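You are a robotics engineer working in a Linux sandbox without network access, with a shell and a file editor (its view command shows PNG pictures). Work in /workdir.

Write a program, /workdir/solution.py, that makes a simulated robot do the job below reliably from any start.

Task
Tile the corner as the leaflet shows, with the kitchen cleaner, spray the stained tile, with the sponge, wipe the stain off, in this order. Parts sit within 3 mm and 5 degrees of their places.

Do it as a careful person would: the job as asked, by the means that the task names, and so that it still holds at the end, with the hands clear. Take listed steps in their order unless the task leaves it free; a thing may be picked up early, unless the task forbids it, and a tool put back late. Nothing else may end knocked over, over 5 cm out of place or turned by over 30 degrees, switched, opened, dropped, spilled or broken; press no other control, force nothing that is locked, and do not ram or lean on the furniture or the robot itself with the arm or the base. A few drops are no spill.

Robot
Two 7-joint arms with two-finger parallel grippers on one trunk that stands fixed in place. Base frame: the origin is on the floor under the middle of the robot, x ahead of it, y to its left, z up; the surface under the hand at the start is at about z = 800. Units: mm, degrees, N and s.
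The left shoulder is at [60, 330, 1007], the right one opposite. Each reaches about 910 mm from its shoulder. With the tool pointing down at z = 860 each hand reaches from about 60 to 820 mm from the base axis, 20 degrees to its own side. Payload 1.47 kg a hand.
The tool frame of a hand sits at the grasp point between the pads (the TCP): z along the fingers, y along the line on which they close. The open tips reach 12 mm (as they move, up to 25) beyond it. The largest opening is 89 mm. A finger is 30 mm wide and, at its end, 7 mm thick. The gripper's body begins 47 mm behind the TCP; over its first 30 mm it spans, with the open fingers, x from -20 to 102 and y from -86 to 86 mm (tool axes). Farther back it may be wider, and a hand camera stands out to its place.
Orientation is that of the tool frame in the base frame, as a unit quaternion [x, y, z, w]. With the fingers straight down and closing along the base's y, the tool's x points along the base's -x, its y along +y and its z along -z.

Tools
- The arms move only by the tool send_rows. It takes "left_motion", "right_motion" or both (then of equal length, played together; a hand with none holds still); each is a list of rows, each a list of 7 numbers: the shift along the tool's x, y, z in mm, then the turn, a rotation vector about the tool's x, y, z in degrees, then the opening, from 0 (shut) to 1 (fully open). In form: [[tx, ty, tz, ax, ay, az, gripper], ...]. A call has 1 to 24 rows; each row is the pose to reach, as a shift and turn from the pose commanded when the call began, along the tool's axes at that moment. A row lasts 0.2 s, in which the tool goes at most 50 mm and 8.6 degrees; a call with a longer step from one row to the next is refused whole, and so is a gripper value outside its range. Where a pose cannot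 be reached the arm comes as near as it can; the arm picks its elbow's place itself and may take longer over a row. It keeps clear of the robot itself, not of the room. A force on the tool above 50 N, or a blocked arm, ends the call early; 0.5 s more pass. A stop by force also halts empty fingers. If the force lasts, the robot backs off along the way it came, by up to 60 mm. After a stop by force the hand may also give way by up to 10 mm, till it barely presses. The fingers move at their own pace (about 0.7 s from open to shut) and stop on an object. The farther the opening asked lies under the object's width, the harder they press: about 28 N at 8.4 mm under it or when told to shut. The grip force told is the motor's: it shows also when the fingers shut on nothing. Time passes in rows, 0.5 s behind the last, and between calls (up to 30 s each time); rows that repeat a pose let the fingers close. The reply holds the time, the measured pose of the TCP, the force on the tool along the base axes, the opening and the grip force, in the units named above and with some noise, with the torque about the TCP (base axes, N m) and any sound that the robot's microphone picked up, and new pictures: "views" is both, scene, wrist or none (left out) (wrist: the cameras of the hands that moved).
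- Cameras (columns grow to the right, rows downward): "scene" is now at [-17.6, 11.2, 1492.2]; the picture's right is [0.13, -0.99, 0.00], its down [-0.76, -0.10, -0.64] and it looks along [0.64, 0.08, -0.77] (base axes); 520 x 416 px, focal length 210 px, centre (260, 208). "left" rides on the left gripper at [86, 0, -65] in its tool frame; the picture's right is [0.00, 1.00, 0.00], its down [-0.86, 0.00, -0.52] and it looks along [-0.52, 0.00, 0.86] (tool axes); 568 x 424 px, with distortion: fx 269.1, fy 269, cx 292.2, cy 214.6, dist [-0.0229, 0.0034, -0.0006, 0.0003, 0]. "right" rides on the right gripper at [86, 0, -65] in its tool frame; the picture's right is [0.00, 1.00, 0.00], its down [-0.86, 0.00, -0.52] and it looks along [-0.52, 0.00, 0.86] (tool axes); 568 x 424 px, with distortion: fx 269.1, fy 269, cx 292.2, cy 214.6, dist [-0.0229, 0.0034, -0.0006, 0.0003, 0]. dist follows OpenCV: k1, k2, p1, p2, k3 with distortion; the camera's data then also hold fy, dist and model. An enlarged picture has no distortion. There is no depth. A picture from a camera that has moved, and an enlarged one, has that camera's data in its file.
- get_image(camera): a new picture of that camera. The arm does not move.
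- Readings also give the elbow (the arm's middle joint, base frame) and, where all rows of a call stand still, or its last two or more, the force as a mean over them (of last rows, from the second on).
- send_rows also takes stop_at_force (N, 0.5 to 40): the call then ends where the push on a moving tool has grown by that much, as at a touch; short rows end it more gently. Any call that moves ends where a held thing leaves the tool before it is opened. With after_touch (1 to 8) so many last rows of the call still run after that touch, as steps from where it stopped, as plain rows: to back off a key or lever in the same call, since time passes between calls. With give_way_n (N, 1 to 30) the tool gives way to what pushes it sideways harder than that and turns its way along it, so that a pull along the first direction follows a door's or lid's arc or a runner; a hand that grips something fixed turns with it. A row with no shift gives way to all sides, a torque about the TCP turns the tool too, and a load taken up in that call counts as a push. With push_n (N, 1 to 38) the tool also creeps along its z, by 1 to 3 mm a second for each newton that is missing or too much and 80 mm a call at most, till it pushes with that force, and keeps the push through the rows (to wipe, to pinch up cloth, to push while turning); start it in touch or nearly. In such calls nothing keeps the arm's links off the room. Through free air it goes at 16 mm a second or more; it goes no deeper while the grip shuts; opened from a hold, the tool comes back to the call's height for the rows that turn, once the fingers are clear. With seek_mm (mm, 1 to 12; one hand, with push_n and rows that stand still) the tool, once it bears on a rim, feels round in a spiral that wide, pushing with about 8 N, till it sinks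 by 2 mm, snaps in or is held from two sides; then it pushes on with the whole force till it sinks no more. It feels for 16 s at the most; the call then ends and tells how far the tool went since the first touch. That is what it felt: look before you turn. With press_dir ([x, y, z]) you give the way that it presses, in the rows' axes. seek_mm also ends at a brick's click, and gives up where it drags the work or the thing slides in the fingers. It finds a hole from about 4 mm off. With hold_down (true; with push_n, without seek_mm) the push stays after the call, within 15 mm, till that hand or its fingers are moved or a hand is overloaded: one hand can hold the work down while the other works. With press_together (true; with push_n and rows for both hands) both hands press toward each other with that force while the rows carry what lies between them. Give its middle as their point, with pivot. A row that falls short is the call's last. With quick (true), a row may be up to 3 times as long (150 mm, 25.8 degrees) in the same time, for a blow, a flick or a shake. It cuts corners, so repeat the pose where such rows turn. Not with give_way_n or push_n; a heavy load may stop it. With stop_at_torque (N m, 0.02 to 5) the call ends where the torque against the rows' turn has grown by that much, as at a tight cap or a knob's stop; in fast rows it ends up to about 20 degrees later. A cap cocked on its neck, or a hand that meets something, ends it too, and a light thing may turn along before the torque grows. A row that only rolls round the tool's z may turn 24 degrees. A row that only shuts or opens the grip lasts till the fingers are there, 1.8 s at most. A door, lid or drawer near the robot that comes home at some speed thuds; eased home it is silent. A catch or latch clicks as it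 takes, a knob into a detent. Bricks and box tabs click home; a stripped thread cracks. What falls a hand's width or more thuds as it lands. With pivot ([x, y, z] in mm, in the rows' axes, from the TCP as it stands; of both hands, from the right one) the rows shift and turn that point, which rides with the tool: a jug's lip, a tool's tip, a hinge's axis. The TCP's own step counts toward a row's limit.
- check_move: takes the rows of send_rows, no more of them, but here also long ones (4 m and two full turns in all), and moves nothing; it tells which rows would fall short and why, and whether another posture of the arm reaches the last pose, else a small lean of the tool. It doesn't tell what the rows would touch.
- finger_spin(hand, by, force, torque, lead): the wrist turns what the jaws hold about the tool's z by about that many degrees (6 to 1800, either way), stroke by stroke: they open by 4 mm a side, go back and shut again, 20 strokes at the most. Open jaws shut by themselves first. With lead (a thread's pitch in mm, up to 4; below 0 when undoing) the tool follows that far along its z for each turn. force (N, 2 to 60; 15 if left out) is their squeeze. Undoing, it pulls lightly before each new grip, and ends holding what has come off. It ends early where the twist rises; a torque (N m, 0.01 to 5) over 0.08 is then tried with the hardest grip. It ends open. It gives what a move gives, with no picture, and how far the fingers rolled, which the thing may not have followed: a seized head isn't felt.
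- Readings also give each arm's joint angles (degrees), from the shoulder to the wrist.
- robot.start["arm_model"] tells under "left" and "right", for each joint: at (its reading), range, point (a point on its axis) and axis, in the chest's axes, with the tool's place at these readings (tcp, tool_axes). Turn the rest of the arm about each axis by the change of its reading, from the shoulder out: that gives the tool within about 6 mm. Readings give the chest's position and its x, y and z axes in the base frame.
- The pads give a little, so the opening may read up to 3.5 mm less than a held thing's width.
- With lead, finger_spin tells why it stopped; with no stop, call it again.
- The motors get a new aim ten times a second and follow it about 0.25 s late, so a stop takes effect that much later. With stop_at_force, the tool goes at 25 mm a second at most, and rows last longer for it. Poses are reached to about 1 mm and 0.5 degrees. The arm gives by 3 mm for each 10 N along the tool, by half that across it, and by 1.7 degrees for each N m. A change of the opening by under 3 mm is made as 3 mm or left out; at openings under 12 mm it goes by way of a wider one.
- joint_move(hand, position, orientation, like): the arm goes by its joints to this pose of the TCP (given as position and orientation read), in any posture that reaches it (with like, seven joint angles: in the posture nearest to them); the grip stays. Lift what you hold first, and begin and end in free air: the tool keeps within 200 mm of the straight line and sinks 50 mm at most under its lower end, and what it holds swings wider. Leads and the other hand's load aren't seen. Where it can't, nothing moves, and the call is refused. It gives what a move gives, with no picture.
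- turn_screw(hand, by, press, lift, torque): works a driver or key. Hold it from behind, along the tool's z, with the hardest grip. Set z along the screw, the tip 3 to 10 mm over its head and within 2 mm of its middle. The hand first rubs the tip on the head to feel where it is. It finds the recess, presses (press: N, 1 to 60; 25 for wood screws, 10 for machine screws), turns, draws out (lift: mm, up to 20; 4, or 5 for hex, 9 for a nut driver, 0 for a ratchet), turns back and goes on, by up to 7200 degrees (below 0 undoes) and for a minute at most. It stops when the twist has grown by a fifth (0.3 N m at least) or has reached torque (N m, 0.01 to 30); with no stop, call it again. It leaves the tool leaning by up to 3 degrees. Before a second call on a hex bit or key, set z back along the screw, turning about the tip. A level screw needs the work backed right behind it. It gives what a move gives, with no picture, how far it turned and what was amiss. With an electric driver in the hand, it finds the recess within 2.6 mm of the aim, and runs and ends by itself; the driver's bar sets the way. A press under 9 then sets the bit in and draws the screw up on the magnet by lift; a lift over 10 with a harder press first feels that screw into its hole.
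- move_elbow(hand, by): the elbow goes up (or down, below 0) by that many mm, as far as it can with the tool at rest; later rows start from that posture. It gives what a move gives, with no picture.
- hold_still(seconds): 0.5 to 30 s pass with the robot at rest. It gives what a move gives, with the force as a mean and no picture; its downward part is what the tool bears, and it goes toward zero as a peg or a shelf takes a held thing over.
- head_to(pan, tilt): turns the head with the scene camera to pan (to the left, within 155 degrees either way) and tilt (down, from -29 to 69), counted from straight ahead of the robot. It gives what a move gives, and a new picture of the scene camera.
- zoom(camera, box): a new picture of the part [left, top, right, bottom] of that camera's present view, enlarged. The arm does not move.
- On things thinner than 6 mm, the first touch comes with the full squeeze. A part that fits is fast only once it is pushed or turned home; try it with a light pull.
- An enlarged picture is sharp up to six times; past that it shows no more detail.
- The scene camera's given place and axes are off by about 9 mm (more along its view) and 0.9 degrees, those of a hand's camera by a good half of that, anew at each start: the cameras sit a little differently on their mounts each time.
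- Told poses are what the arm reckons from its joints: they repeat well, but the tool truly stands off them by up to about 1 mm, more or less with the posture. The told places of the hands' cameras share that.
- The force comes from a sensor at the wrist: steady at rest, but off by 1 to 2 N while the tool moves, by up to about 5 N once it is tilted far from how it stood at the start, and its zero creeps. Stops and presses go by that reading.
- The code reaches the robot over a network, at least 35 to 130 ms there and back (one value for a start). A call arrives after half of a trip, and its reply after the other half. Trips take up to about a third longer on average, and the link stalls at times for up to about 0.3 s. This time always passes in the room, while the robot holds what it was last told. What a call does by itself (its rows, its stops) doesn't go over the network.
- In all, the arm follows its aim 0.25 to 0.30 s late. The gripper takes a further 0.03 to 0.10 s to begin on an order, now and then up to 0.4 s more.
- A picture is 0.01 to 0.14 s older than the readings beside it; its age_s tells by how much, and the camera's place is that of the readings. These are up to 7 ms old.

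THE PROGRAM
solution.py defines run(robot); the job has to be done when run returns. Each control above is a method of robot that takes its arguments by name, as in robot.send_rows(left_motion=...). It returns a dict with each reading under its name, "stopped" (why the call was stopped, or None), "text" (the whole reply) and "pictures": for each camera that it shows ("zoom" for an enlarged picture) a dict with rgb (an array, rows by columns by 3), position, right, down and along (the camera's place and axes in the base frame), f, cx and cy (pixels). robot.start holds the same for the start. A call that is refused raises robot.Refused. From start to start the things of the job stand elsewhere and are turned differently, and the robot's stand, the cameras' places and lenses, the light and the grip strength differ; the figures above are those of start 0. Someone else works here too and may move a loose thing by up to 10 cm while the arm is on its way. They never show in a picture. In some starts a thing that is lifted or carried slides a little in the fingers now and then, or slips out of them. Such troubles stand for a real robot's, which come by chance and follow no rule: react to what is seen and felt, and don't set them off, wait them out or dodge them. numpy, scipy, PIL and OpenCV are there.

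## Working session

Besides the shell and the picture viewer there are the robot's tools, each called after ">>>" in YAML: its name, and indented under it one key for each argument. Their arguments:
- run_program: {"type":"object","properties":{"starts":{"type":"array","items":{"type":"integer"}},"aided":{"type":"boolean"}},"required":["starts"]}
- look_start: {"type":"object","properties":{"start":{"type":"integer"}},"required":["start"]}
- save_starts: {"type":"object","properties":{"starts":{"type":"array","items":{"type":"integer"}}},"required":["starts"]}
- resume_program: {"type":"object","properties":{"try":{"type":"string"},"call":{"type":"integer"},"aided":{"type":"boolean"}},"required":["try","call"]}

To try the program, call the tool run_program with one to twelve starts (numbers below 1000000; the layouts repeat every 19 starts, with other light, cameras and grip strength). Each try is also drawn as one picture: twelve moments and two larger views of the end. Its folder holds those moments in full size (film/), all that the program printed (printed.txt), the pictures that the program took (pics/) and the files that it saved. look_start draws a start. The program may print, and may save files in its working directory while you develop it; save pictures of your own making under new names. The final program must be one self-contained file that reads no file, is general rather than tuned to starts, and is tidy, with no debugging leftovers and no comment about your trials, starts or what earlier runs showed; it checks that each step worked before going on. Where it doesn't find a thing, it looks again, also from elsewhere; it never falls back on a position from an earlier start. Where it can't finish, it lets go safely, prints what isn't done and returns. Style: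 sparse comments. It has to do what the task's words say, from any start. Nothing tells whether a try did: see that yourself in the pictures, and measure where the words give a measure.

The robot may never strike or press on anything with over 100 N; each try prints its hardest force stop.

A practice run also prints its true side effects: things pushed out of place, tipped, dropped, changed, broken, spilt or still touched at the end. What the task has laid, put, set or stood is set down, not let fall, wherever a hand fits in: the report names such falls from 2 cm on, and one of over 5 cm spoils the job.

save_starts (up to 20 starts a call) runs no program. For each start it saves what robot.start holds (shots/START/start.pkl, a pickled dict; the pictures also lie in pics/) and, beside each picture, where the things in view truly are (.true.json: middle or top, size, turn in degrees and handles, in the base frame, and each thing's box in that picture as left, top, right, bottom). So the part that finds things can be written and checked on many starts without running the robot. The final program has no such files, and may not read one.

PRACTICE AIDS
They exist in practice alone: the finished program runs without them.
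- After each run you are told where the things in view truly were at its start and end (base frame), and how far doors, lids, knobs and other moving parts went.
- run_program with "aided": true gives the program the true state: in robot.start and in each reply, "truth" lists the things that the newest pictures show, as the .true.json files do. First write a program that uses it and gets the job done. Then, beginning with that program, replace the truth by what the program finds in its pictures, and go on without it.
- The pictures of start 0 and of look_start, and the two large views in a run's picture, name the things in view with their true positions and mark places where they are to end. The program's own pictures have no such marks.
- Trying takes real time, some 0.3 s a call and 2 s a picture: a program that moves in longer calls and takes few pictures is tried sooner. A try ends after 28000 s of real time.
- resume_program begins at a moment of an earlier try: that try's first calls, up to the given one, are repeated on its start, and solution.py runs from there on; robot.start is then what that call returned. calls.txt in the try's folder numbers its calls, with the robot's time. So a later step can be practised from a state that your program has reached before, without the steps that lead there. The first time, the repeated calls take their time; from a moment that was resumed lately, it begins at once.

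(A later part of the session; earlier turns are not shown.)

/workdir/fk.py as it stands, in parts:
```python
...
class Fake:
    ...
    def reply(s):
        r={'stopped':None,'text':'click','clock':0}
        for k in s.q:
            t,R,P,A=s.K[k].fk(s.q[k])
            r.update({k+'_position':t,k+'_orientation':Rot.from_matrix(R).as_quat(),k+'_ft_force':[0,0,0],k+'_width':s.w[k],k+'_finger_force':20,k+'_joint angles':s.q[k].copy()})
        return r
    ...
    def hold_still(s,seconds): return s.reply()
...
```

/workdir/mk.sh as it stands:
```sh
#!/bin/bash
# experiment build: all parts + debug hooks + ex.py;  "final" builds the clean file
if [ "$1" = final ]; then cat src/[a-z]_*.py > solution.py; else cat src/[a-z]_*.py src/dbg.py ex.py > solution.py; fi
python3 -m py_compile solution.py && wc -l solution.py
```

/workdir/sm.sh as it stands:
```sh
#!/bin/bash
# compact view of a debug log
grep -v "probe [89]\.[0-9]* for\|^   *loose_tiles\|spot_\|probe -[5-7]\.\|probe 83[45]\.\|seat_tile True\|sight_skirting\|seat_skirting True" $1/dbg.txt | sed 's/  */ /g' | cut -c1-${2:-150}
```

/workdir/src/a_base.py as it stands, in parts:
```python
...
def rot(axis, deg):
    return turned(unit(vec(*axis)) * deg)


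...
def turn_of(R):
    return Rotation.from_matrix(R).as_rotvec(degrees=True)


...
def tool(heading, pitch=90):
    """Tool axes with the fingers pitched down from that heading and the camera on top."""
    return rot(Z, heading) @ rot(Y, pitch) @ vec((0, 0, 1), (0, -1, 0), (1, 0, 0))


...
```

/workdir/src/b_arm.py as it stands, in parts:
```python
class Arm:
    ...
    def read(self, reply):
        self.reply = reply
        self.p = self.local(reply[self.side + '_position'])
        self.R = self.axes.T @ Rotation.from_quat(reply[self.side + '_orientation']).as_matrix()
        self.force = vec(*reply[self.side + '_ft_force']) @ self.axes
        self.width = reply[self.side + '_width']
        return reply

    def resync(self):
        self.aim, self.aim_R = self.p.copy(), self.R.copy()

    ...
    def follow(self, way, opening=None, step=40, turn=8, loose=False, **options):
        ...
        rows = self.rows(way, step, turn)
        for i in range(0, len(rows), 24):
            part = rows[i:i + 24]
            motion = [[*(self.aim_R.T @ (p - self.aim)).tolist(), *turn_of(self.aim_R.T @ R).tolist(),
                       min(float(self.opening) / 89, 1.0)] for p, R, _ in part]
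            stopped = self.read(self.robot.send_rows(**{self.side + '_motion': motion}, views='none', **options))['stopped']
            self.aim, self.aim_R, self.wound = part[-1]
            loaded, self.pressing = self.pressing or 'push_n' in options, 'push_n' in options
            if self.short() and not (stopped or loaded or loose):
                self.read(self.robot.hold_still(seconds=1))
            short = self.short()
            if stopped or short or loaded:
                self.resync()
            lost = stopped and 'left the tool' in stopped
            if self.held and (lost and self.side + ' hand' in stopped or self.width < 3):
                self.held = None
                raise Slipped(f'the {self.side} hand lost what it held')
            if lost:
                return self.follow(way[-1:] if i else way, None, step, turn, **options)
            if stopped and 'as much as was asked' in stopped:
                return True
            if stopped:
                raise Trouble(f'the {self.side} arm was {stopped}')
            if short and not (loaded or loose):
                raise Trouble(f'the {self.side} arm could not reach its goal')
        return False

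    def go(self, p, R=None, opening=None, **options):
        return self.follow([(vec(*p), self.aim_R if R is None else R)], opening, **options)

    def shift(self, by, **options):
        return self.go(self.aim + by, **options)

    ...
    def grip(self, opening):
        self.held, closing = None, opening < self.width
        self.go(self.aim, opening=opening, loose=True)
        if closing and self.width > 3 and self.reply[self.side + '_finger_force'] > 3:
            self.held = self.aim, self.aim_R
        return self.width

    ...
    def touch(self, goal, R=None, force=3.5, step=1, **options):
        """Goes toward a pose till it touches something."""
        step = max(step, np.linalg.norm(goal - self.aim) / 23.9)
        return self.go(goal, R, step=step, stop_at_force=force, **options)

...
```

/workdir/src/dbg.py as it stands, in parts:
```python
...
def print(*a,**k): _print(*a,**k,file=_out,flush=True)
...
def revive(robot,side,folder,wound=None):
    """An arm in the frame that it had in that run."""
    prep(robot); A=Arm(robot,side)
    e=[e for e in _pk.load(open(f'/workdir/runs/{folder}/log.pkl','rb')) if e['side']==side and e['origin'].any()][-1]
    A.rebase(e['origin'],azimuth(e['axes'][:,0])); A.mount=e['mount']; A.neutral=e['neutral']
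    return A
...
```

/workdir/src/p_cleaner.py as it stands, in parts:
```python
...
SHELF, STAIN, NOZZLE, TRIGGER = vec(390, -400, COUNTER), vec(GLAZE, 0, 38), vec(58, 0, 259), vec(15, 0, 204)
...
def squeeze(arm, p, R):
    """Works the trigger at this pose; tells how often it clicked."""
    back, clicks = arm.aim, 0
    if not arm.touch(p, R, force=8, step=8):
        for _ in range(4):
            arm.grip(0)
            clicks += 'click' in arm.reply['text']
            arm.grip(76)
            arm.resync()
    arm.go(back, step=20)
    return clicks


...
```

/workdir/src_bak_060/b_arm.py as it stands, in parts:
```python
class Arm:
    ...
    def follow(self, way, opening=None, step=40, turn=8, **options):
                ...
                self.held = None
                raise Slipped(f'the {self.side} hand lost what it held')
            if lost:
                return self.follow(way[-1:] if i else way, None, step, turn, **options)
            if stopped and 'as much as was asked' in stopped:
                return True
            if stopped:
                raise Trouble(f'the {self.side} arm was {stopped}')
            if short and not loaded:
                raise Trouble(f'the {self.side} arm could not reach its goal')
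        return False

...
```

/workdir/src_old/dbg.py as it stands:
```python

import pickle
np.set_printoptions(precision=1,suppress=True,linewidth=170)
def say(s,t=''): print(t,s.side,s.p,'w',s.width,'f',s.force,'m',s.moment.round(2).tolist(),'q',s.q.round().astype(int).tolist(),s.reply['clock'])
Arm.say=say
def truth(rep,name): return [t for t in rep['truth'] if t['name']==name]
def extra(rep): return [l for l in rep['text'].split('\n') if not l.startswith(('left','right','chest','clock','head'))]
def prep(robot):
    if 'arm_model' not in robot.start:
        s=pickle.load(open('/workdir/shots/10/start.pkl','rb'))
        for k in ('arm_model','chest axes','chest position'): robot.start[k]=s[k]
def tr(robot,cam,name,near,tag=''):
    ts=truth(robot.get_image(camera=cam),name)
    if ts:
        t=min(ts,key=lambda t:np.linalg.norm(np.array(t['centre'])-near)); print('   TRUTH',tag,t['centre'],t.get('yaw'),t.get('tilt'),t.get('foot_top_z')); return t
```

```bash
cd /workdir; cat > ex.py <<'E'
def run(robot):
    L=revive(robot,'left','059_start115'); L.opening=80
    R=revive(robot,'right','059_start115')
    B = rot(Z, np.degrees(np.arcsin((R.origin[1] - 75) / 350))) @ rot(Y, 50)
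    tipped = STAIN - B @ (NOZZLE + X * 190)
    Q = B @ tool(-90, 20); q = tipped + B @ TRIGGER - Q[:, 2] * 10
    def say(t):
        print(t,'dp',(L.p-L.aim)@B,'dR',turn_of(L.R@L.aim_R.T)@B,'w',L.width,'F',L.force@B,L.reply['stopped'],L.reply['text'][L.reply['text'].find('head pan'):][:200].replace('\n',' '))
    back=L.aim; L.touch(q,Q,force=8,step=8); say('in')
    L.short=lambda:False
    for i in range(3):
        L.grip(0); say('shut'); L.grip(76); say('open')
    L.read(robot.hold_still(seconds=2)); say('still')
    L.shift(-Q[:,2]*3); say('3mm')
    L.grip(0); say('shut'); L.grip(76); say('open')
    L.go(back,step=20); say('back')
    L.shift(Z*100); say('up')
E
./mk.sh;  for s in 126 132; do echo == $s; ./sm.sh runs/064_start$s | tail -n 22; done
```

```text
1418 solution.py
== 126
 register True left [399.6 15.7 834.8] -0.12 [ 2.7 -2.4 -0.8 0.3 0.1 -0.1] q[16,-46,21,163,14,32,4] t30.1
 register True right [400.3 15.7 834.9] 0.02 [ 1.3 2.2 -1.8 -0.4 0.2 -0.7] q[32,-38,7,160,-10,30,26] t67.6
 find_work q[32,-38,7,160,-10,30,26] t67.6
 feel False 0.2 pick_tile [-144. -302. 5.5] w 55.1 q[38,-64,-35,180,-38,60,-51] t90.0
 feel True -0.3 feel True -2.0 feel True 1.1 lay_tile q[81,15,-44,114,-5,77,-144] t111.9
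 tile_floor [ -0. -145. -0.] ======
 feel False 0.2 pick_tile [-142.8 -154.2 5.9] w 55.1 q[46,-27,-3,165,-2,42,-45] t154.9
 feel True -0.4 feel True -0.1 feel True -0.6 lay_tile q[54,6,-16,121,-1,63,-142] t173.0
 tile_floor [ -0. -87. -0.] ======
 feel False -0.1 pick_tile [-115.1 268.6 6.4] w 55.1 q[4,-41,10,173,9,48,5] t220.2
 lay_tile RAISED Slipped('the left hand lost what it held') [ 0. 87.3 49.3] q [42, -4, -13, 136, 11, 51, -157] 228.8
 feel False 0.3 pick_tile [-142.2 139. 5.7] w 54.8 q[27,-31,16,167,12,43,-58] t254.4
 feel True -7.8 feel False 2.0 feel False 4.2 lay_tile q[34,-4,-7,133,11,54,-158] t274.1
 probe 24.30 for [ 0. 87. 10.]
 probe 24.20 for [-42. 87. 10.]
 probe 22.40 for [ 0. 105.2 10. ]
 seat_tile False
 pick_tile RAISED Trouble('no floor tile for the next cell could be taken') [-96.5 212.7 236.9] q [25, -26, -14, 124, 13, 102, -137] 315.5
 tile_floor RAISED Trouble('no floor tile for the next cell could be taken') [-96.5 212.7 236.9] q [25, -26, -14, 124, 13, 102, -137] 315.5
 tile_floors RAISED Trouble('no floor tile for the next cell could be taken') [-102.1 -466.1 364.3] q [22, -40, -25, 107, -17, 110, -93] 198.2
Not done: tiling the floor, setting the skirting, spraying and wiping the stain (no floor tile for the next cell could be taken).
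== 132
 register True left [450.1 -35.1 835. ] -0.24 [-0.9 3. -7.6 0.3 0.2 0.1] q[10,-28,27,152,10,25,10] t39.0
 register True right [450.5 -33.8 834.5] 0.20 [ 1.2 0.6 10.6 0.4 0. -0. ] q[5,-36,24,157,21,28,-8] t71.8
 find_work q[5,-36,24,157,21,28,-8] t71.8
 feel False 0.4 pick_tile [-144.5 -301.8 5.8] w 55.1 q[10,-40,-15,173,-14,42,-82] t93.7
 lay_tile RAISED Slipped('the right hand lost what it held') [-148.4 -302.1 59.7] q [11, -50, -13, 169, -12, 57, -82] 95.4
 feel False 0.6 pick_tile [-145.9 -302.7 5.9] w 55.1 q[10,-40,-16,174,-15,42,-81] t115.2
 feel True -0.5 feel True -0.9 feel True -0.4 lay_tile q[39,13,-7,112,-16,76,-144] t135.0
 tile_floor [ -0. -145. -0.] ======
 feel False 0.1 pick_tile [-142.7 -154.1 6.6] w 54.8 q[18,-25,13,164,8,41,-66] t177.2
 feel True -0.9 feel True -0.8 feel True 0.3 lay_tile q[27,8,3,118,-5,63,-148] t195.3
 tile_floor [ -0. -87. -0.] ======
 feel False 0.2 pick_tile [-116.1 268.6 6.1] w 54.8 q[6,-24,14,162,8,41,13] t241.1
 lay_tile RAISED Slipped('the left hand lost what it held') [-49.3 165.1 69.9] q [25, -10, 5, 138, 1, 52, -73] 246.6
 feel False -0.1 pick_tile [-143.3 138.3 6.4] w 54.8 q[26,-14,17,154,7,39,-53] t266.2
 feel True -1.0 feel True -1.2 feel True 1.6 lay_tile q[24,8,7,120,10,54,-155] t284.2
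 tile_floor [ 0. 87. 0.] ======
 pick_tile RAISED Trouble('no floor tile for the next cell could be taken') [-96.3 213.9 236.6] q [8, -13, 4, 114, 20, 100, -139] 323.5
 tile_floor RAISED Trouble('no floor tile for the next cell could be taken') [-96.3 213.9 236.6] q [8, -13, 4, 114, 20, 100, -139] 323.5
 tile_floors RAISED Trouble('no floor tile for the next cell could be taken') [-152. -417.2 363.8] q [-1, -35, -15, 108, -8, 106, -106] 219.2
Not done: tiling the floor, setting the skirting, spraying and wiping the stain (no floor tile for the next cell could be taken).
```

>>> resume_program:
  try: "059_start115"
  call: 461

```text
start 115: the program ran to its end; ended at 898 s after 13 calls; force stops 0; side effects: none; picture: runs/065_start115/film.png
truly, at the start (base frame, mm): white floor tile middle [285.0, 285.0, 824.0], turned 0.0 degrees; white floor tile middle [258.0, 155.0, 824.0], turned -90.0 degrees; white floor tile middle [258.0, -139.0, 824.0], turned -90.0 degrees; white floor tile middle [258.0, -286.0, 824.0], turned -90.0 degrees; grey floor tile middle [432.0, 265.0, 824.0], turned 0.0 degrees; grey floor tile middle [432.0, 335.0, 824.0], turned 0.0 degrees; grey floor tile middle [258.0, 8.0, 824.0], turned -90.0 degrees; skirting tile middle [479.0, -286.0, 863.0], turned -90.0 degrees; stained tile middle [335.0, -286.0, 863.0], turned -90.0 degrees; skirting tile middle [383.0, -286.0, 863.0], turned -90.0 degrees; skirting tile middle [431.0, -286.0, 863.0], turned -90.0 degrees; kitchen cleaner middle [810.0, -401.0, 935.0], turned -3.0 degrees; sponge middle [621.0, -326.0, 816.0]; corner panel middle [406.0, 10.0, 873.0], turned -90.0 degrees; tiling board middle [355.0, -10.0, 816.0], turned -90.0 degrees; tiling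 leaflet middle [420.0, -625.0, 933.0], turned -110.0 degrees
truly, at the end (base frame, mm): white floor tile middle [400.0, 103.0, 840.0], turned 180.0 degrees; white floor tile middle [400.0, 161.0, 840.0], turned 180.0 degrees; white floor tile middle [400.0, -71.0, 840.0], turned 0.0 degrees; white floor tile middle [400.0, -129.0, 840.0], turned 0.0 degrees; grey floor tile middle [400.0, 16.0, 840.0], turned -90.0 degrees; grey floor tile middle [439.0, 16.0, 840.0], turned -90.0 degrees; grey floor tile middle [361.0, 16.0, 840.0], turned -90.0 degrees; skirting tile middle [400.0, -165.0, 873.0], turned 180.0 degrees; stained tile middle [465.0, 16.0, 873.0], turned -90.0 degrees; skirting tile middle [465.0, 132.0, 873.0], turned -90.0 degrees; skirting tile middle [465.0, -100.0, 873.0], turned -90.0 degrees; kitchen cleaner middle [210.0, 58.0, 981.0], turned 170.0 degrees; kitchen cleaner trigger middle [302.0, 42.0, 1011.0], turned to -0.0 degrees (shut 0.0, open 20.0); tiling board middle [355.0, -10.0, 816.0], turned -90.0 degrees; corner panel middle [406.0, 10.0, 873.0], turned -90.0 degrees; blue nozzle middle [728.0, 23.0, 1068.0], turned to 0.0 degrees (shut 0.0, open 90.0)
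truly, parts that move: kitchen cleaner trigger turns from 0 (shut) to 20 (open) degrees: -0 at the start, -0 to 20 on the way, -0 at the end; blue nozzle turns from 0 (shut) to 90 (open) degrees: 0 at the start, 0 to 0 on the way, 0 at the end
```

```bash
cd /workdir; cat runs/065_start115/dbg.txt | cut -c1-260; for r in 064_start126 064_start132; do grep -n loose_tiles runs/$r/dbg.txt | tail -n 12 | cut -c1-200; done
```

```text
in dp [-0.5 -0.3 -0.1] dR [-0.1 -0.2  0.1] w 80.0 F [-0.4  0.6 -0.5] None ]
shut dp [-1.6  0.5  0.2] dR [-0.2  1.  -0.2] w 53.1 F [-5.1  1.3  0.4] None k
open dp [-1.6  0.6 -0.1] dR [-0.1  0.9  0. ] w 75.5 F [-0.8  0.6 -0.3] None ]
shut dp [-2.8  1.4  0.6] dR [-0.3  1.6 -0.3] w 53.1 F [-3.9  2.2  0. ] None k
open dp [-1.7  0.4  0. ] dR [-0.1  1.1 -0.1] w 75.5 F [-0.4  0.7  0.1] None ]
shut dp [-3.   1.3  0.5] dR [-0.1  1.6 -0.2] w 53.1 F [-4.7  1.5  1.2] None k
open dp [-3.5  2.2  0.8] dR [-0.2  2.1 -0.1] w 75.2 F [-0.1  0.7 -1.4] None ]
still dp [-3.5  2.1  0.9] dR [-0.2  2.1 -0.1] w 75.2 F [-0.1  0.5 -1.9] None ]
3mm dp [-0.3  0.6  0.2] dR [-0.1  0.  -0.1] w 75.5 F [-0.9  0.7 -0.2] None ]
shut dp [-2.1  0.8  0.1] dR [-0.3  0.8 -0.1] w 53.1 F [-4.3  2.7  0.8] None k
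open dp [-3.1  1.5  0.2] dR [-0.3  1.2 -0.2] w 75.5 F [-0.6  0.8 -0.5] None ]
back dp [-0.2  0.5 -0.1] dR [-0.4  0.1  0. ] w 75.5 F [-0.6  0.3 -0.5] None ]
up dp [-0.3  0.4 -0.2] dR [-0.2  0.1 -0.1] w 75.5 F [-0.5  0.5 -0.2] None ]
22:    loose_tiles (([-142.4 -154.4   -5.5] 89.87))
31:    loose_tiles (([-114.5  268.6   -3.7] 0.10) ([-141.8  139.1   -5.5] 90.26))
32:    loose_tiles (([-115.4  268.4   -5.8] 0.07))
36:    loose_tiles ()
37:    loose_tiles (([-142.2  139.9   -5. ] 90.00) ([-3.8 81.6 15.5] -0.54))
38:    loose_tiles (([-142.5  138.9   -6.6] 89.94))
46:    loose_tiles ()
47:    loose_tiles ()
48:    loose_tiles (([ 2.8 98.5 12.6] -0.86))
49:    loose_tiles ()
50:    loose_tiles (([  2.7 111.5  -0.5] -2.04))
51:    loose_tiles ()
17:    loose_tiles (([-144.8 -302.6   -5.1] 88.89))
26:    loose_tiles (([-142.5 -155.9   -5.6] 89.93))
27:    loose_tiles (([-142.6 -154.3   -5.5] 89.86))
36:    loose_tiles (([-141.8  140.2   -4.7] 90.04) ([-115.2  269.2   -4.1] 0.11))
37:    loose_tiles (([-116.   268.9   -6.3] 0.08))
41:    loose_tiles (([-142.1  139.2   -5.6] 90.10))
42:    loose_tiles (([-142.7  138.1   -5.8] 89.99))
51:    loose_tiles ()
52:    loose_tiles ()
53:    loose_tiles ()
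54:    loose_tiles ()
55:    loose_tiles ()
```

```bash
cd /workdir; python3 - <<'E'
s=open('src/b_arm.py').read()
s=s.replace('''            if self.short() and not (stopped or loaded or loose):
                self.read(self.robot.hold_still(seconds=1))
            short = self.short()
''','''            if self.short() and not (stopped or loaded or loose):
                self.read(self.robot.hold_still(seconds=1))
            short = self.short() and not loose
''').replace("if short and not (loaded or loose):","if short and not loaded:")
open('src/b_arm.py','w').write(s)
s=open('src/p_cleaner.py').read()
s=s.replace("            arm.resync()\n","")
open('src/p_cleaner.py','w').write(s)
E
for d in runs/0[3-6]*; do [ -f $d/dbg.txt ] || continue; n=$(grep -c "tile_floor \[" $d/dbg.txt); m=$(grep -c "stand_skirting \[" $d/dbg.txt); [ $n -ge 1 ] || grep -q register $d/dbg.txt || continue; echo -n "${d:5} f$n s$m c$(grep -c 'take_cleaner N' $d/dbg.txt)"; awk '/tile_floor \[|stand_skirting \[|set_cleaner N/{k++} /RAISED/ && /Slipped|left the tool/ && /lay_tile|stand_sk|take_cl|set_cl|carry_cl|scrub/{match($0,/\[[^]]*\]/); printf " | #%d %s %s",k,$1,substr($0,RSTART,RLENGTH)}' $d/dbg.txt | sed 's/  */ /g'; echo; done; ./sm.sh runs/064_start128 | tail -n 32
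```

```text
034_start38 f6 s0 c0
034_start40 f6 s0 c0 | #0 lay_tile [-148.7 -277.7 79.8]
034_start54 f0 s0 c0
034_start55 f4 s0 c0
036_start38 f4 s0 c0
036_start40 f6 s0 c0 | #5 lay_tile [-27.6 316.7 79.7]
036_start54 f2 s0 c0
036_start55 f7 s0 c0
037_start38 f6 s0 c0
037_start54 f0 s0 c0
037_start55 f7 s3 c0
041_start57 f7 s4 c1
041_start58 f7 s4 c1
041_start59 f7 s4 c1
043_start76 f7 s4 c5
043_start77 f7 s4 c0
043_start78 f7 s4 c3
043_start88 f7 s1 c0
045_start103 f7 s2 c0
045_start107 f7 s0 c0
045_start95 f7 s0 c0 | #7 stand_skirting [ -66.1 -302. 124.2]
045_start96 f7 s3 c0
052_start114 f6 s0 c0 | #4 lay_tile [-33.5 175.7 70. ]
052_start115 f7 s4 c3
052_start118 f7 s4 c3
052_start122 f7 s4 c3
059_start115 f7 s4 c3 | #0 lay_tile [-147.9 -301.9 70.2]
059_start116 f7 s3 c0
059_start119 f7 s4 c3
059_start126 f7 s4 c1 | #7 stand_skirting [ -65.2 -301.9 123.3]
059_start128 f7 s4 c3 | #6 lay_tile [-141.8 -31.2 68.3]
059_start129 f7 s4 c3
059_start132 f7 s4 c2
059_start133 f7 s4 c5
064_start115 f7 s4 c3 | #5 lay_tile [ 6.2 249.8 63.6] | #8 stand_skirting [ -16.6 -301.5 123.7]
064_start116 f7 s4 c2
064_start119 f7 s4 c3
064_start126 f2 s0 c0 | #2 lay_tile [ 0. 87.3 49.3]
064_start128 f7 s3 c0
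064_start132 f3 s0 c0 | #0 lay_tile [-148.4 -302.1 59.7] | #2 lay_tile [-49.3 165.1 69.9]
064_start133 f7 s4 c3
064_start145 f7 s4 c3
 feel True -7.0 touch False [-0. 0.1 0.4] F[-0.9 -0.5 -2.6]
 touch False [ 0.1 -0.1 0.1] F[ 0.3 -0.7 -2.4]
 release F [-0.2 -0.3 -2.5] M [0.11, -0.04, 0.01] [ 0.2 -0.4 0.5]
 stand_skirting [ 69.2 116. 5. ] q[41,31,19,77,-8,58,-32] t609.4
 probe 87.25 for [ 54.2 116. 90.5]
 stain 0
 pick_skirting [ 0.1 -0.8 115.4] w 9.2 q[10,-11,11,135,3,55,-71] t637.0
 feel True -0.3 touch False [-1. 0.4 0.1] F[-0.9 -0.6 -2.9]
 touch True [-0.6 0.5 1.9] F[-0.6 -0.6 -2.8]
 release F [-6. -5.2 6.6] M [0.05, 0.05, 0.05] [ 0.1 -1.6 4.1]
 stand_skirting [ 69.2 -116. 5. ] q[19,3,23,112,-7,60,-44] t662.6
 probe 100.32 for [ 54.2 -116. 90.5]
 probe 103.02 for [ 54.2 -146. 90.5]
 probe 97.32 for [ 54.2 -86. 90.5]
 probe 98.82 for [ 54.2 -116. 90.5]
 probe 103.12 for [ 54.2 -146. 90.5]
 probe 94.92 for [ 54.2 -86. 90.5]
 probe 97.12 for [ 54.2 -116. 90.5]
 probe 100.92 for [ 54.2 -146. 90.5]
 probe 92.02 for [ 54.2 -86. 90.5]
 probe 96.92 for [ 54.2 -116. 90.5]
 probe 100.82 for [ 54.2 -146. 90.5]
 probe 92.82 for [ 54.2 -86. 90.5]
 probe 96.92 for [ 54.2 -116. 90.5]
 probe 99.82 for [ 54.2 -146. 90.5]
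 probe 91.92 for [ 54.2 -86. 90.5]
 probe 96.32 for [ 54.2 -116. 90.5]
 probe 100.92 for [ 54.2 -146. 90.5]
 probe 92.52 for [ 54.2 -86. 90.5]
 seat_skirting RAISED Trouble('a skirting tile would not sink into its slot') [ 53.5 -112. 160. ] q [20, -4, 26, 123, -23, 45, -30] 903.7
 tile_walls RAISED Trouble('a skirting tile would not sink into its slot') [ 53.5 -112. 160. ] q [20, -4, 26, 123, -23, 45, -30] 903.7
Not done: setting the skirting, spraying and wiping the stain (a skirting tile would not sink into its slot).
```

```bash
cd /workdir; for s in 115 116 119 128 133 145; do grep -A4 "pick_skirting" runs/064_start$s/dbg.txt >/dev/null; awk '/pick_skirting/{if(l)print l; l=""} /feel|touch|release/&&f{l=l $0} /tile_floors/{f=1} /probe/&&f&&l{print l,$2; l=""} /TILED/{exit}' runs/064_start$s/dbg.txt | sed "s/  */ /g;s/^/$s/;s/touch//g;s/False/-/g;s/\[ /[/g" | cut -c1-200; done
```

```text
115 feel True 0.1  - [-0.3 0. -0.1] F[-0.4 -0. -2.7]  True [-0. 0.6 1.5] F[0.2 0.2 -2.3] release F [-1.1 2. 3.7] M [-0.21, -0.15, 0.05] [-0.7 1.9 3.7] 87.80
115 feel True 0.1  - [-0.1 -0.8 -0.1] F[-0.7 0.7 -2.8]  - [-0.1 -0.6 -0.3] F[0.7 0.1 -1.8] release F [-1.6 2.5 2.3] M [-0.25, -0.2, 0.0] [-0.3 0.7 2.3] 87.80
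115 feel True 0.1  - [-0.3 0.1 0.5] F[-1.5 0.6 -2.2]  - [-0.3 -0.3 1.7] F[-0.8 0.7 -0.5] release F [-3.4 -2.5 6.6] M [0.02, 0.06, -0.16] [-0. -1. 4.] 87.60
115 feel True -0.0  - [-0.1 0.2 -0. ] F[-0.8 0.5 -2.8]  - [-0.3 0.1 0.1] F[-0.5 -0.7 -1.5] release F [-4. 1.6 4.3] M [-0.12, -0.16, 0.0] [-0.6 0.7 2.5] 87.80
116 feel True -0.1  - [-0.8 0.1 -0.7] F[0. 0.1 -2. ]  True [-0.5 0.1 1. ] F[0.4 0.4 -1.6] release F [-1.9 0.3 5.3] M [-0.34, -0.09, 0.01] [-0.6 1.6 3.3] 87.73
116 feel True -0.3  - [0.3 -0.7 -0.1] F[-1.9 1.4 -1.3]  - [0.1 -1.2 -0.6] F[-0.8 1. -1.6] release F [-1.5 1.9 0.7] M [-0.33, -0.13, -0.16] [0.8 -0.3 0.5] 88.05
116 feel True -0.1  - [-0.9 0.2 -0.4] F[-0.5 0.4 -2.2]  - [-0.4 0.6 0. ] F[-0.1 0.6 -1.9] release F [-0.9 -1.1 2.4] M [0.14, 0.06, -0.09] [-0.4 -0.2 1.9] 87.73
116 feel True 0.0  - [0.6 0.6 0.3] F[0. 1.5 -2.4]  - [0.5 0.2 0.2] F[0. 0.3 -1.4] release F [-2.7 0.3 2.5] M [-0.09, 0.07, -0.07] [-0.2 0.6 2.2] 86.83
119 feel True -0.1  - [-0.1 0.7 -1. ] F[-0. -0.4 -3.3]  True [0.6 0.8 0.1] F[0.6 -0.4 -3.7] release F [2.8 -0.6 -3.7] M [0.02, -0.3, -0.08] [-0.2 -0. 0.1] 87.12
119 feel True 0.0  - [-0. 0.2 0.2] F[-0.3 -0.3 -3.6]  - [0.8 -0.4 0.1] F[0.5 -0.2 -3.6] release F [0.3 1.4 0. ] M [0.09, -0.07, 0.03] [0.1 0.1 2.1] 86.54
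119 feel True -0.1  - [-0.1 -0.3 -0.7] F[-0.6 -0.4 -3.2]  - [0.9 0.1 0.2] F[0.1 -0.4 -3.1] release F [-1.2 -1. 1.6] M [0.2, 0.05, -0.05] [0.2 0.4 1.5] 87.62
119 feel True -0.5  - [0.1 0.6 0.6] F[0. 0.6 -3. ]  - [0.3 -0.2 -0. ] F[0.2 -0.2 -2.9] release F [-1.1 1.1 0.9] M [0.11, -0.33, -0.09] [-0.4 0.9 2. ] 87.62
128 feel True -0.1  - [-0.1 0. -0.1] F[-0.9 -0.2 -3.1]  - [0.4 -0.2 0.5] F[-0.5 -0.4 -3.4] release F [-0.5 0.4 0.5] M [-0.26, -0.19, -0.09] [-0.4 0.7 1.7] 87.52
128 feel True -7.0  - [-0. 0.1 0.4] F[-0.9 -0.5 -2.6]  - [0.1 -0.1 0.1] F[0.3 -0.7 -2.4] release F [-0.2 -0.3 -2.5] M [0.11, -0.04, 0.01] [0.2 -0.4 0.5] 87.25
128 feel True -0.3  - [-1. 0.4 0.1] F[-0.9 -0.6 -2.9]  True [-0.6 0.5 1.9] F[-0.6 -0.6 -2.8] release F [-6. -5.2 6.6] M [0.05, 0.05, 0.05] [0.1 -1.6 4.1] 100.32
133 feel True 0.3  - [-0.5 -0.1 0.3] F[-1.5 0.2 -3. ]  - [-0.1 -0.4 1.5] F[-0.6 -0.6 -0.6] release F [-0.2 2. 4.2] M [0.02, -0.05, 0.0] [-1.1 0.7 3.6] 96.99
133 feel True 0.0  - [-0.3 -0.4 0.2] F[-0.7 -0.3 -2.3]  - [0.1 0.4 -0.1] F[-0.2 -0.2 -2.7] release F [-0.2 1.5 2.8] M [-0.16, -0.06, 0.01] [-0.4 0.8 2.5] 87.32
133 feel True -0.1  - [-0.6 -0.3 -0.5] F[-0.6 -0.5 -1.9]  - [-0.1 0.3 0.1] F[-0.1 -0.3 -2.5] release F [-2.1 -1.8 3.8] M [0.23, 0.08, 0.0] [-0.4 -0.3 2.2] 87.69
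133 feel True -0.1  - [0.1 1.1 0.3] F[-0.2 -0. -2.2]  - [0.1 0.5 0.5] F[-0.4 -0.5 -0.4] release F [-1.4 0.2 4.4] M [-0.23, -0.33, -0.07] [-1. 1.4 2.4] 86.69
145 feel True -0.1  - [-0.6 -0.1 -0.4] F[0.2 -0.1 -2.5]  - [0.1 0.6 1.2] F[-0. -0.2 -0.9] release F [-1. 0.9 3.1] M [-0.24, -0.06, 0.06] [-0.9 1.6 3.4] 87.18
145 feel True -0.0  - [-0.4 -0.7 -0.4] F[-0.8 -0.4 -2.4]  - [0.1 -0.1 1. ] F[-0.2 -0.5 -0.4] release F [-0.3 1.4 4.6] M [-0.3, 0.03, -0.02] [-0.7 1.4 3.2] 87.38
145 feel True 0.0  - [0. 0.4 -0.5] F[-0.9 -0.1 -2. ]  - [0.4 -0.2 0.1] F[0.1 -0.1 -2.4] release F [-2. -3.1 4.2] M [0.09, 0.03, -0.1] [0. -0.2 2.3] 87.78
145 feel True -0.8  - [-0. 0.4 0. ] F[0. 0.4 -2.1]  - [-0.2 -0.4 0.4] F[0.4 -0. -2.3] release F [-0.8 1.8 2.9] M [-0.07, -0.11, -0.05] [-0.1 0.4 2.3] 87.58
```

```bash
cd /workdir; ls src; wc -l src/*.py; cat mk.sh; cat ex_all.py; cat src/a_base.py src/b_arm.py
```

```text
a_base.py
b_arm.py
c_eye.py
d_panel.py
dbg.py
e_faces.py
f_things.py
m_floor.py
n_skirting.py
p_cleaner.py
q_sponge.py
z_run.py
   67 src/a_base.py
  200 src/b_arm.py
   88 src/c_eye.py
  103 src/d_panel.py
   88 src/dbg.py
   81 src/e_faces.py
  129 src/f_things.py
  173 src/m_floor.py
  139 src/n_skirting.py
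  218 src/p_cleaner.py
   83 src/q_sponge.py
   31 src/z_run.py
 1400 total
#!/bin/bash
# experiment build: all parts + debug hooks + ex.py;  "final" builds the clean file
if [ "$1" = final ]; then cat src/[a-z]_*.py > solution.py; else cat src/[a-z]_*.py src/dbg.py ex.py > solution.py; fi
python3 -m py_compile solution.py && wc -l solution.py
_run=run
for _n in 'tile_walls clean_tile find_work tile_floors spray_stain'.split(): _trace(_n,None,lambda r,A,*a,_n=_n:('TILED ' if _n=='tile_walls' else '')+qs(A))
def run(robot):
  try: _run(robot)
  except Exception as e:
    import traceback; print(traceback.format_exc()); _print('FAILED',repr(e))
  finally:
    _pk.dump(LOG,open('log.pkl','wb')); _pk.dump(QLOG,open('q.pkl','wb'))
from dataclasses import dataclass, replace
from itertools import product

import cv2
import numpy as np
from scipy import ndimage, optimize
from scipy.spatial.transform import Rotation

X, Y, Z = np.eye(3)


class Trouble(Exception):
    pass


class Slipped(Trouble):
    pass


def vec(*a):
    return np.array(a, float)


def unit(a):
    return a / np.linalg.norm(a, axis=-1, keepdims=True)


def wrap(a, period=360):
    return (a + period / 2) % period - period / 2


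def rot(axis, deg):
    return turned(unit(vec(*axis)) * deg)


def turned(by):
    return Rotation.from_rotvec(by, degrees=True).as_matrix()


def turn_of(R):
    return Rotation.from_matrix(R).as_rotvec(degrees=True)


def azimuth(v):
    return np.degrees(np.arctan2(v[1], v[0]))


def level(heading):
    return rot(Z, heading) @ X


def leaning(toward, deg):
    return rot(np.cross(Z, toward), deg)


def tool(heading, pitch=90):
    """Tool axes with the fingers pitched down from that heading and the camera on top."""
    return rot(Z, heading) @ rot(Y, pitch) @ vec((0, 0, 1), (0, -1, 0), (1, 0, 0))


def heading_of(R):
    return azimuth(R[:, 1]) + 90


def tip(opening):
    """How far the fingertips stand beyond the TCP."""
    return np.sqrt(55 ** 2 - (opening / 2 - 9) ** 2) - 30.2


class Arm:
    """One arm with its camera. Poses are in its work frame: the base's at first, later the panel's."""

    def __init__(self, robot, side):
        self.robot, self.side = robot, side
        self.sign = 1 if side == 'left' else -1
        self.origin, self.axes = np.zeros(3), np.eye(3)
        self.mount, self.neutral = np.zeros(6), np.zeros(3)
        self.read(robot.start)
        self.opening, self.pressing, self.held = self.width, False, None
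        self.resync()
        chest = vec(*robot.start['chest axes']).T
        self.shoulder = chest @ robot.start['arm_model'][side]['point'][0] + robot.start['chest position']
        # The last joint tells which way round the wrist is wound.
        wound = -self.sign * (robot.start[side + '_joint angles'][6] - 20)
        self.wound = -wound + wrap(heading_of(self.R) + wound)

    def local(self, p):
        return (vec(*p) - self.origin) @ self.axes

    def rebase(self, origin, yaw):
        turn = rot(Z, yaw)
        self.aim, self.aim_R, self.wound = (self.aim - origin) @ turn, turn.T @ self.aim_R, self.wound - yaw
        self.origin, self.axes = self.origin + self.axes @ origin, self.axes @ turn
        self.read(self.reply)

    def read(self, reply):
        self.reply = reply
        self.p = self.local(reply[self.side + '_position'])
        self.R = self.axes.T @ Rotation.from_quat(reply[self.side + '_orientation']).as_matrix()
        self.force = vec(*reply[self.side + '_ft_force']) @ self.axes
        self.width = reply[self.side + '_width']
        return reply

    def resync(self):
        self.aim, self.aim_R = self.p.copy(), self.R.copy()

    def short(self):
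        return np.linalg.norm(self.p - self.aim) > 6 or np.linalg.norm(turn_of(self.R.T @ self.aim_R)) > 4

    def bearing(self, p):
        return azimuth(p - self.local(self.shoulder))

    def spare(self, p, R):
        """How many mm of reach the arm has left at this pose."""
        hand = R[:, 2]
        flange = p - 150 * hand - self.local(self.shoulder)
        wrist = flange - 97 * hand - 76 * unit(flange - hand * (flange @ hand))
        return 649 - np.linalg.norm(wrist)

    def rows(self, way, step, turn):
        """Short steps through these poses, turning the way that keeps the wrist within its range."""
        rows, p, R = [], self.aim, self.aim_R
        h0 = self.wound + wrap(heading_of(R) - self.wound)
        for goal, G in way:
            near = h0 if np.linalg.norm(turn_of(R.T @ G)) < 30 else -50 * self.sign
            h1 = near + wrap(heading_of(G) - near)
            lean = rot(Z, -h0) @ R
            rest = turn_of(lean.T @ rot(Z, -h1) @ G)
            n = np.ceil(max(np.linalg.norm(goal - p) / step, (abs(h1 - h0) + np.linalg.norm(rest)) / turn, 1))
            for t in np.arange(1, n + 1) / n:
                h = h0 + (h1 - h0) * t
                rows.append((p + (goal - p) * t, rot(Z, h) @ lean @ turned(rest * t), h))
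            p, R, h0 = goal, G, h1
        return rows

    def follow(self, way, opening=None, step=40, turn=8, loose=False, **options):
        """Moves through these poses; True if the touch asked for ended the move."""
        if opening is not None:
            self.opening = opening
        rows = self.rows(way, step, turn)
        for i in range(0, len(rows), 24):
            part = rows[i:i + 24]
            motion = [[*(self.aim_R.T @ (p - self.aim)).tolist(), *turn_of(self.aim_R.T @ R).tolist(),
                       min(float(self.opening) / 89, 1.0)] for p, R, _ in part]
            stopped = self.read(self.robot.send_rows(**{self.side + '_motion': motion}, views='none', **options))['stopped']
            self.aim, self.aim_R, self.wound = part[-1]
            loaded, self.pressing = self.pressing or 'push_n' in options, 'push_n' in options
            if self.short() and not (stopped or loaded or loose):
                self.read(self.robot.hold_still(seconds=1))
            short = self.short() and not loose
            if stopped or short or loaded:
                self.resync()
            lost = stopped and 'left the tool' in stopped
            if self.held and (lost and self.side + ' hand' in stopped or self.width < 3):
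                self.held = None
                raise Slipped(f'the {self.side} hand lost what it held')
            if lost:
                return self.follow(way[-1:] if i else way, None, step, turn, **options)
            if stopped and 'as much as was asked' in stopped:
                return True
            if stopped:
                raise Trouble(f'the {self.side} arm was {stopped}')
            if short and not loaded:
                raise Trouble(f'the {self.side} arm could not reach its goal')
        return False

    def go(self, p, R=None, opening=None, **options):
        return self.follow([(vec(*p), self.aim_R if R is None else R)], opening, **options)

    def shift(self, by, **options):
        return self.go(self.aim + by, **options)

    def within(self, p, R):
        """This place, or the nearest one toward the shoulder that the arm reaches."""
        inward = unit((self.local(self.shoulder) - p) * (1, 1, 0))
        return next((q for q in (p + inward * d for d in range(0, 400, 10)) if self.spare(q, R) > 15), p)

    def hop(self, p, R, opening=None, height=165):
        """Up, across and down to a pose."""
        if self.aim[2] < height - 30:
            self.follow([(self.within(vec(*self.aim[:2], z), self.aim_R), self.aim_R)
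                         for z in sorted({min(self.aim[2] + 100, height), height})])
        self.go(self.within(vec(*p[:2], height), R) if p[2] < height else p, R, opening)
        if p[2] < height:
            self.go(p, step=30)

    def swing(self, p, R, roll=0):
        """Goes through free air by the joints, to arrive with the elbow on top and the forearm rolled about so far."""
        bearing, heading = self.bearing(p - R[:, 2] * 250), wrap(heading_of(R) + 50 * self.sign) - 50 * self.sign
        like = [-self.sign * (bearing + azimuth(self.axes[:, 0])), -20, 0, 110, roll, 70, self.sign * (heading - bearing) - roll]
        pose = {'position': (self.origin + self.axes @ p).tolist(), 'orientation': Rotation.from_matrix(self.axes @ R).as_quat().tolist()}
        for _ in range(2):
            try:
                stopped = self.read(self.robot.joint_move(hand=self.side, like=vec(*like).tolist(), **pose))['stopped']
            except self.robot.Refused:
                self.go(p, R)
                continue
            self.resync()
            self.wound = heading
            if stopped:
                raise Trouble(f'the {self.side} arm was {stopped}')
            return

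    def park(self):
        spot = self.local((300, 450 * self.sign, 1200))
        if np.linalg.norm(self.p - spot) > 20:
            self.hop(spot, tool(-90 * self.sign), 89, spot[2] - 60)
            if abs(self.reply[self.side + '_joint angles'][2]) > 50:
                self.swing(self.aim, self.aim_R)

    def grip(self, opening):
        self.held, closing = None, opening < self.width
        self.go(self.aim, opening=opening, loose=True)
        if closing and self.width > 3 and self.reply[self.side + '_finger_force'] > 3:
            self.held = self.aim, self.aim_R
        return self.width

    def set_down(self, p, R):
        """Carries what it holds over the walls to this pose and lets it go there."""
        self.hop(p + Z * 20, R, height=p[2] + 160)
        self.touch(p, force=4, step=2)
        self.let_go()

    def let_go(self):
        self.grip(min(self.width + 30, 89))
        self.shift(-self.aim_R[:, 2] * 50, step=15)

    def touch(self, goal, R=None, force=3.5, step=1, **options):
        """Goes toward a pose till it touches something."""
        step = max(step, np.linalg.norm(goal - self.aim) / 23.9)
        return self.go(goal, R, step=step, stop_at_force=force, **options)

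    def feel(self, way, expected, beyond=3, **options):
        """Touches something about `expected` mm along that way; a stop well short of it is tried again."""
        start = self.aim
        for _ in range(3):
            touched = self.touch(start + way * (expected + beyond), **options)
            if not touched or (self.p - start) @ way > expected - 1.5:
                break
        return touched

    def probe(self, point, R, above=9, beyond=4, wary=False):
        """The height at which the lowest corner of the shut fingers meets something about this point, or None."""
        corner = R @ vec(*(-np.sign(R[2, :2].round(2)) * (15, 7)), tip(0))
        if self.go(point - corner + Z * above, R, 0, step=20, **({'stop_at_force': 10} if wary else {})):
            self.shift(Z * 20)
            return None
        if not self.feel(-Z, above, beyond):
            return None
        height = self.p[2] + corner[2] - 0.4
        self.shift(Z * above, step=10)
        return height

    def look(self):
        return View(self, self.robot.get_image(camera=self.side)['pictures'][self.side])

    def look_from(self, p, R, opening=89, height=165):
        """Takes a picture from this pose, or from as near to it as the arm reaches."""
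        self.hop(self.within(p, R), R, opening, height)
        return self.look()


def gaze(target, R, distance, up=0):
    """The pose from which a hand's camera has this target in the middle of its picture, or so many degrees above it."""
    return target - R @ (vec(86, 0, -65) + rot(Y, up) @ vec(-0.52, 0, 0.86) * distance), R
```

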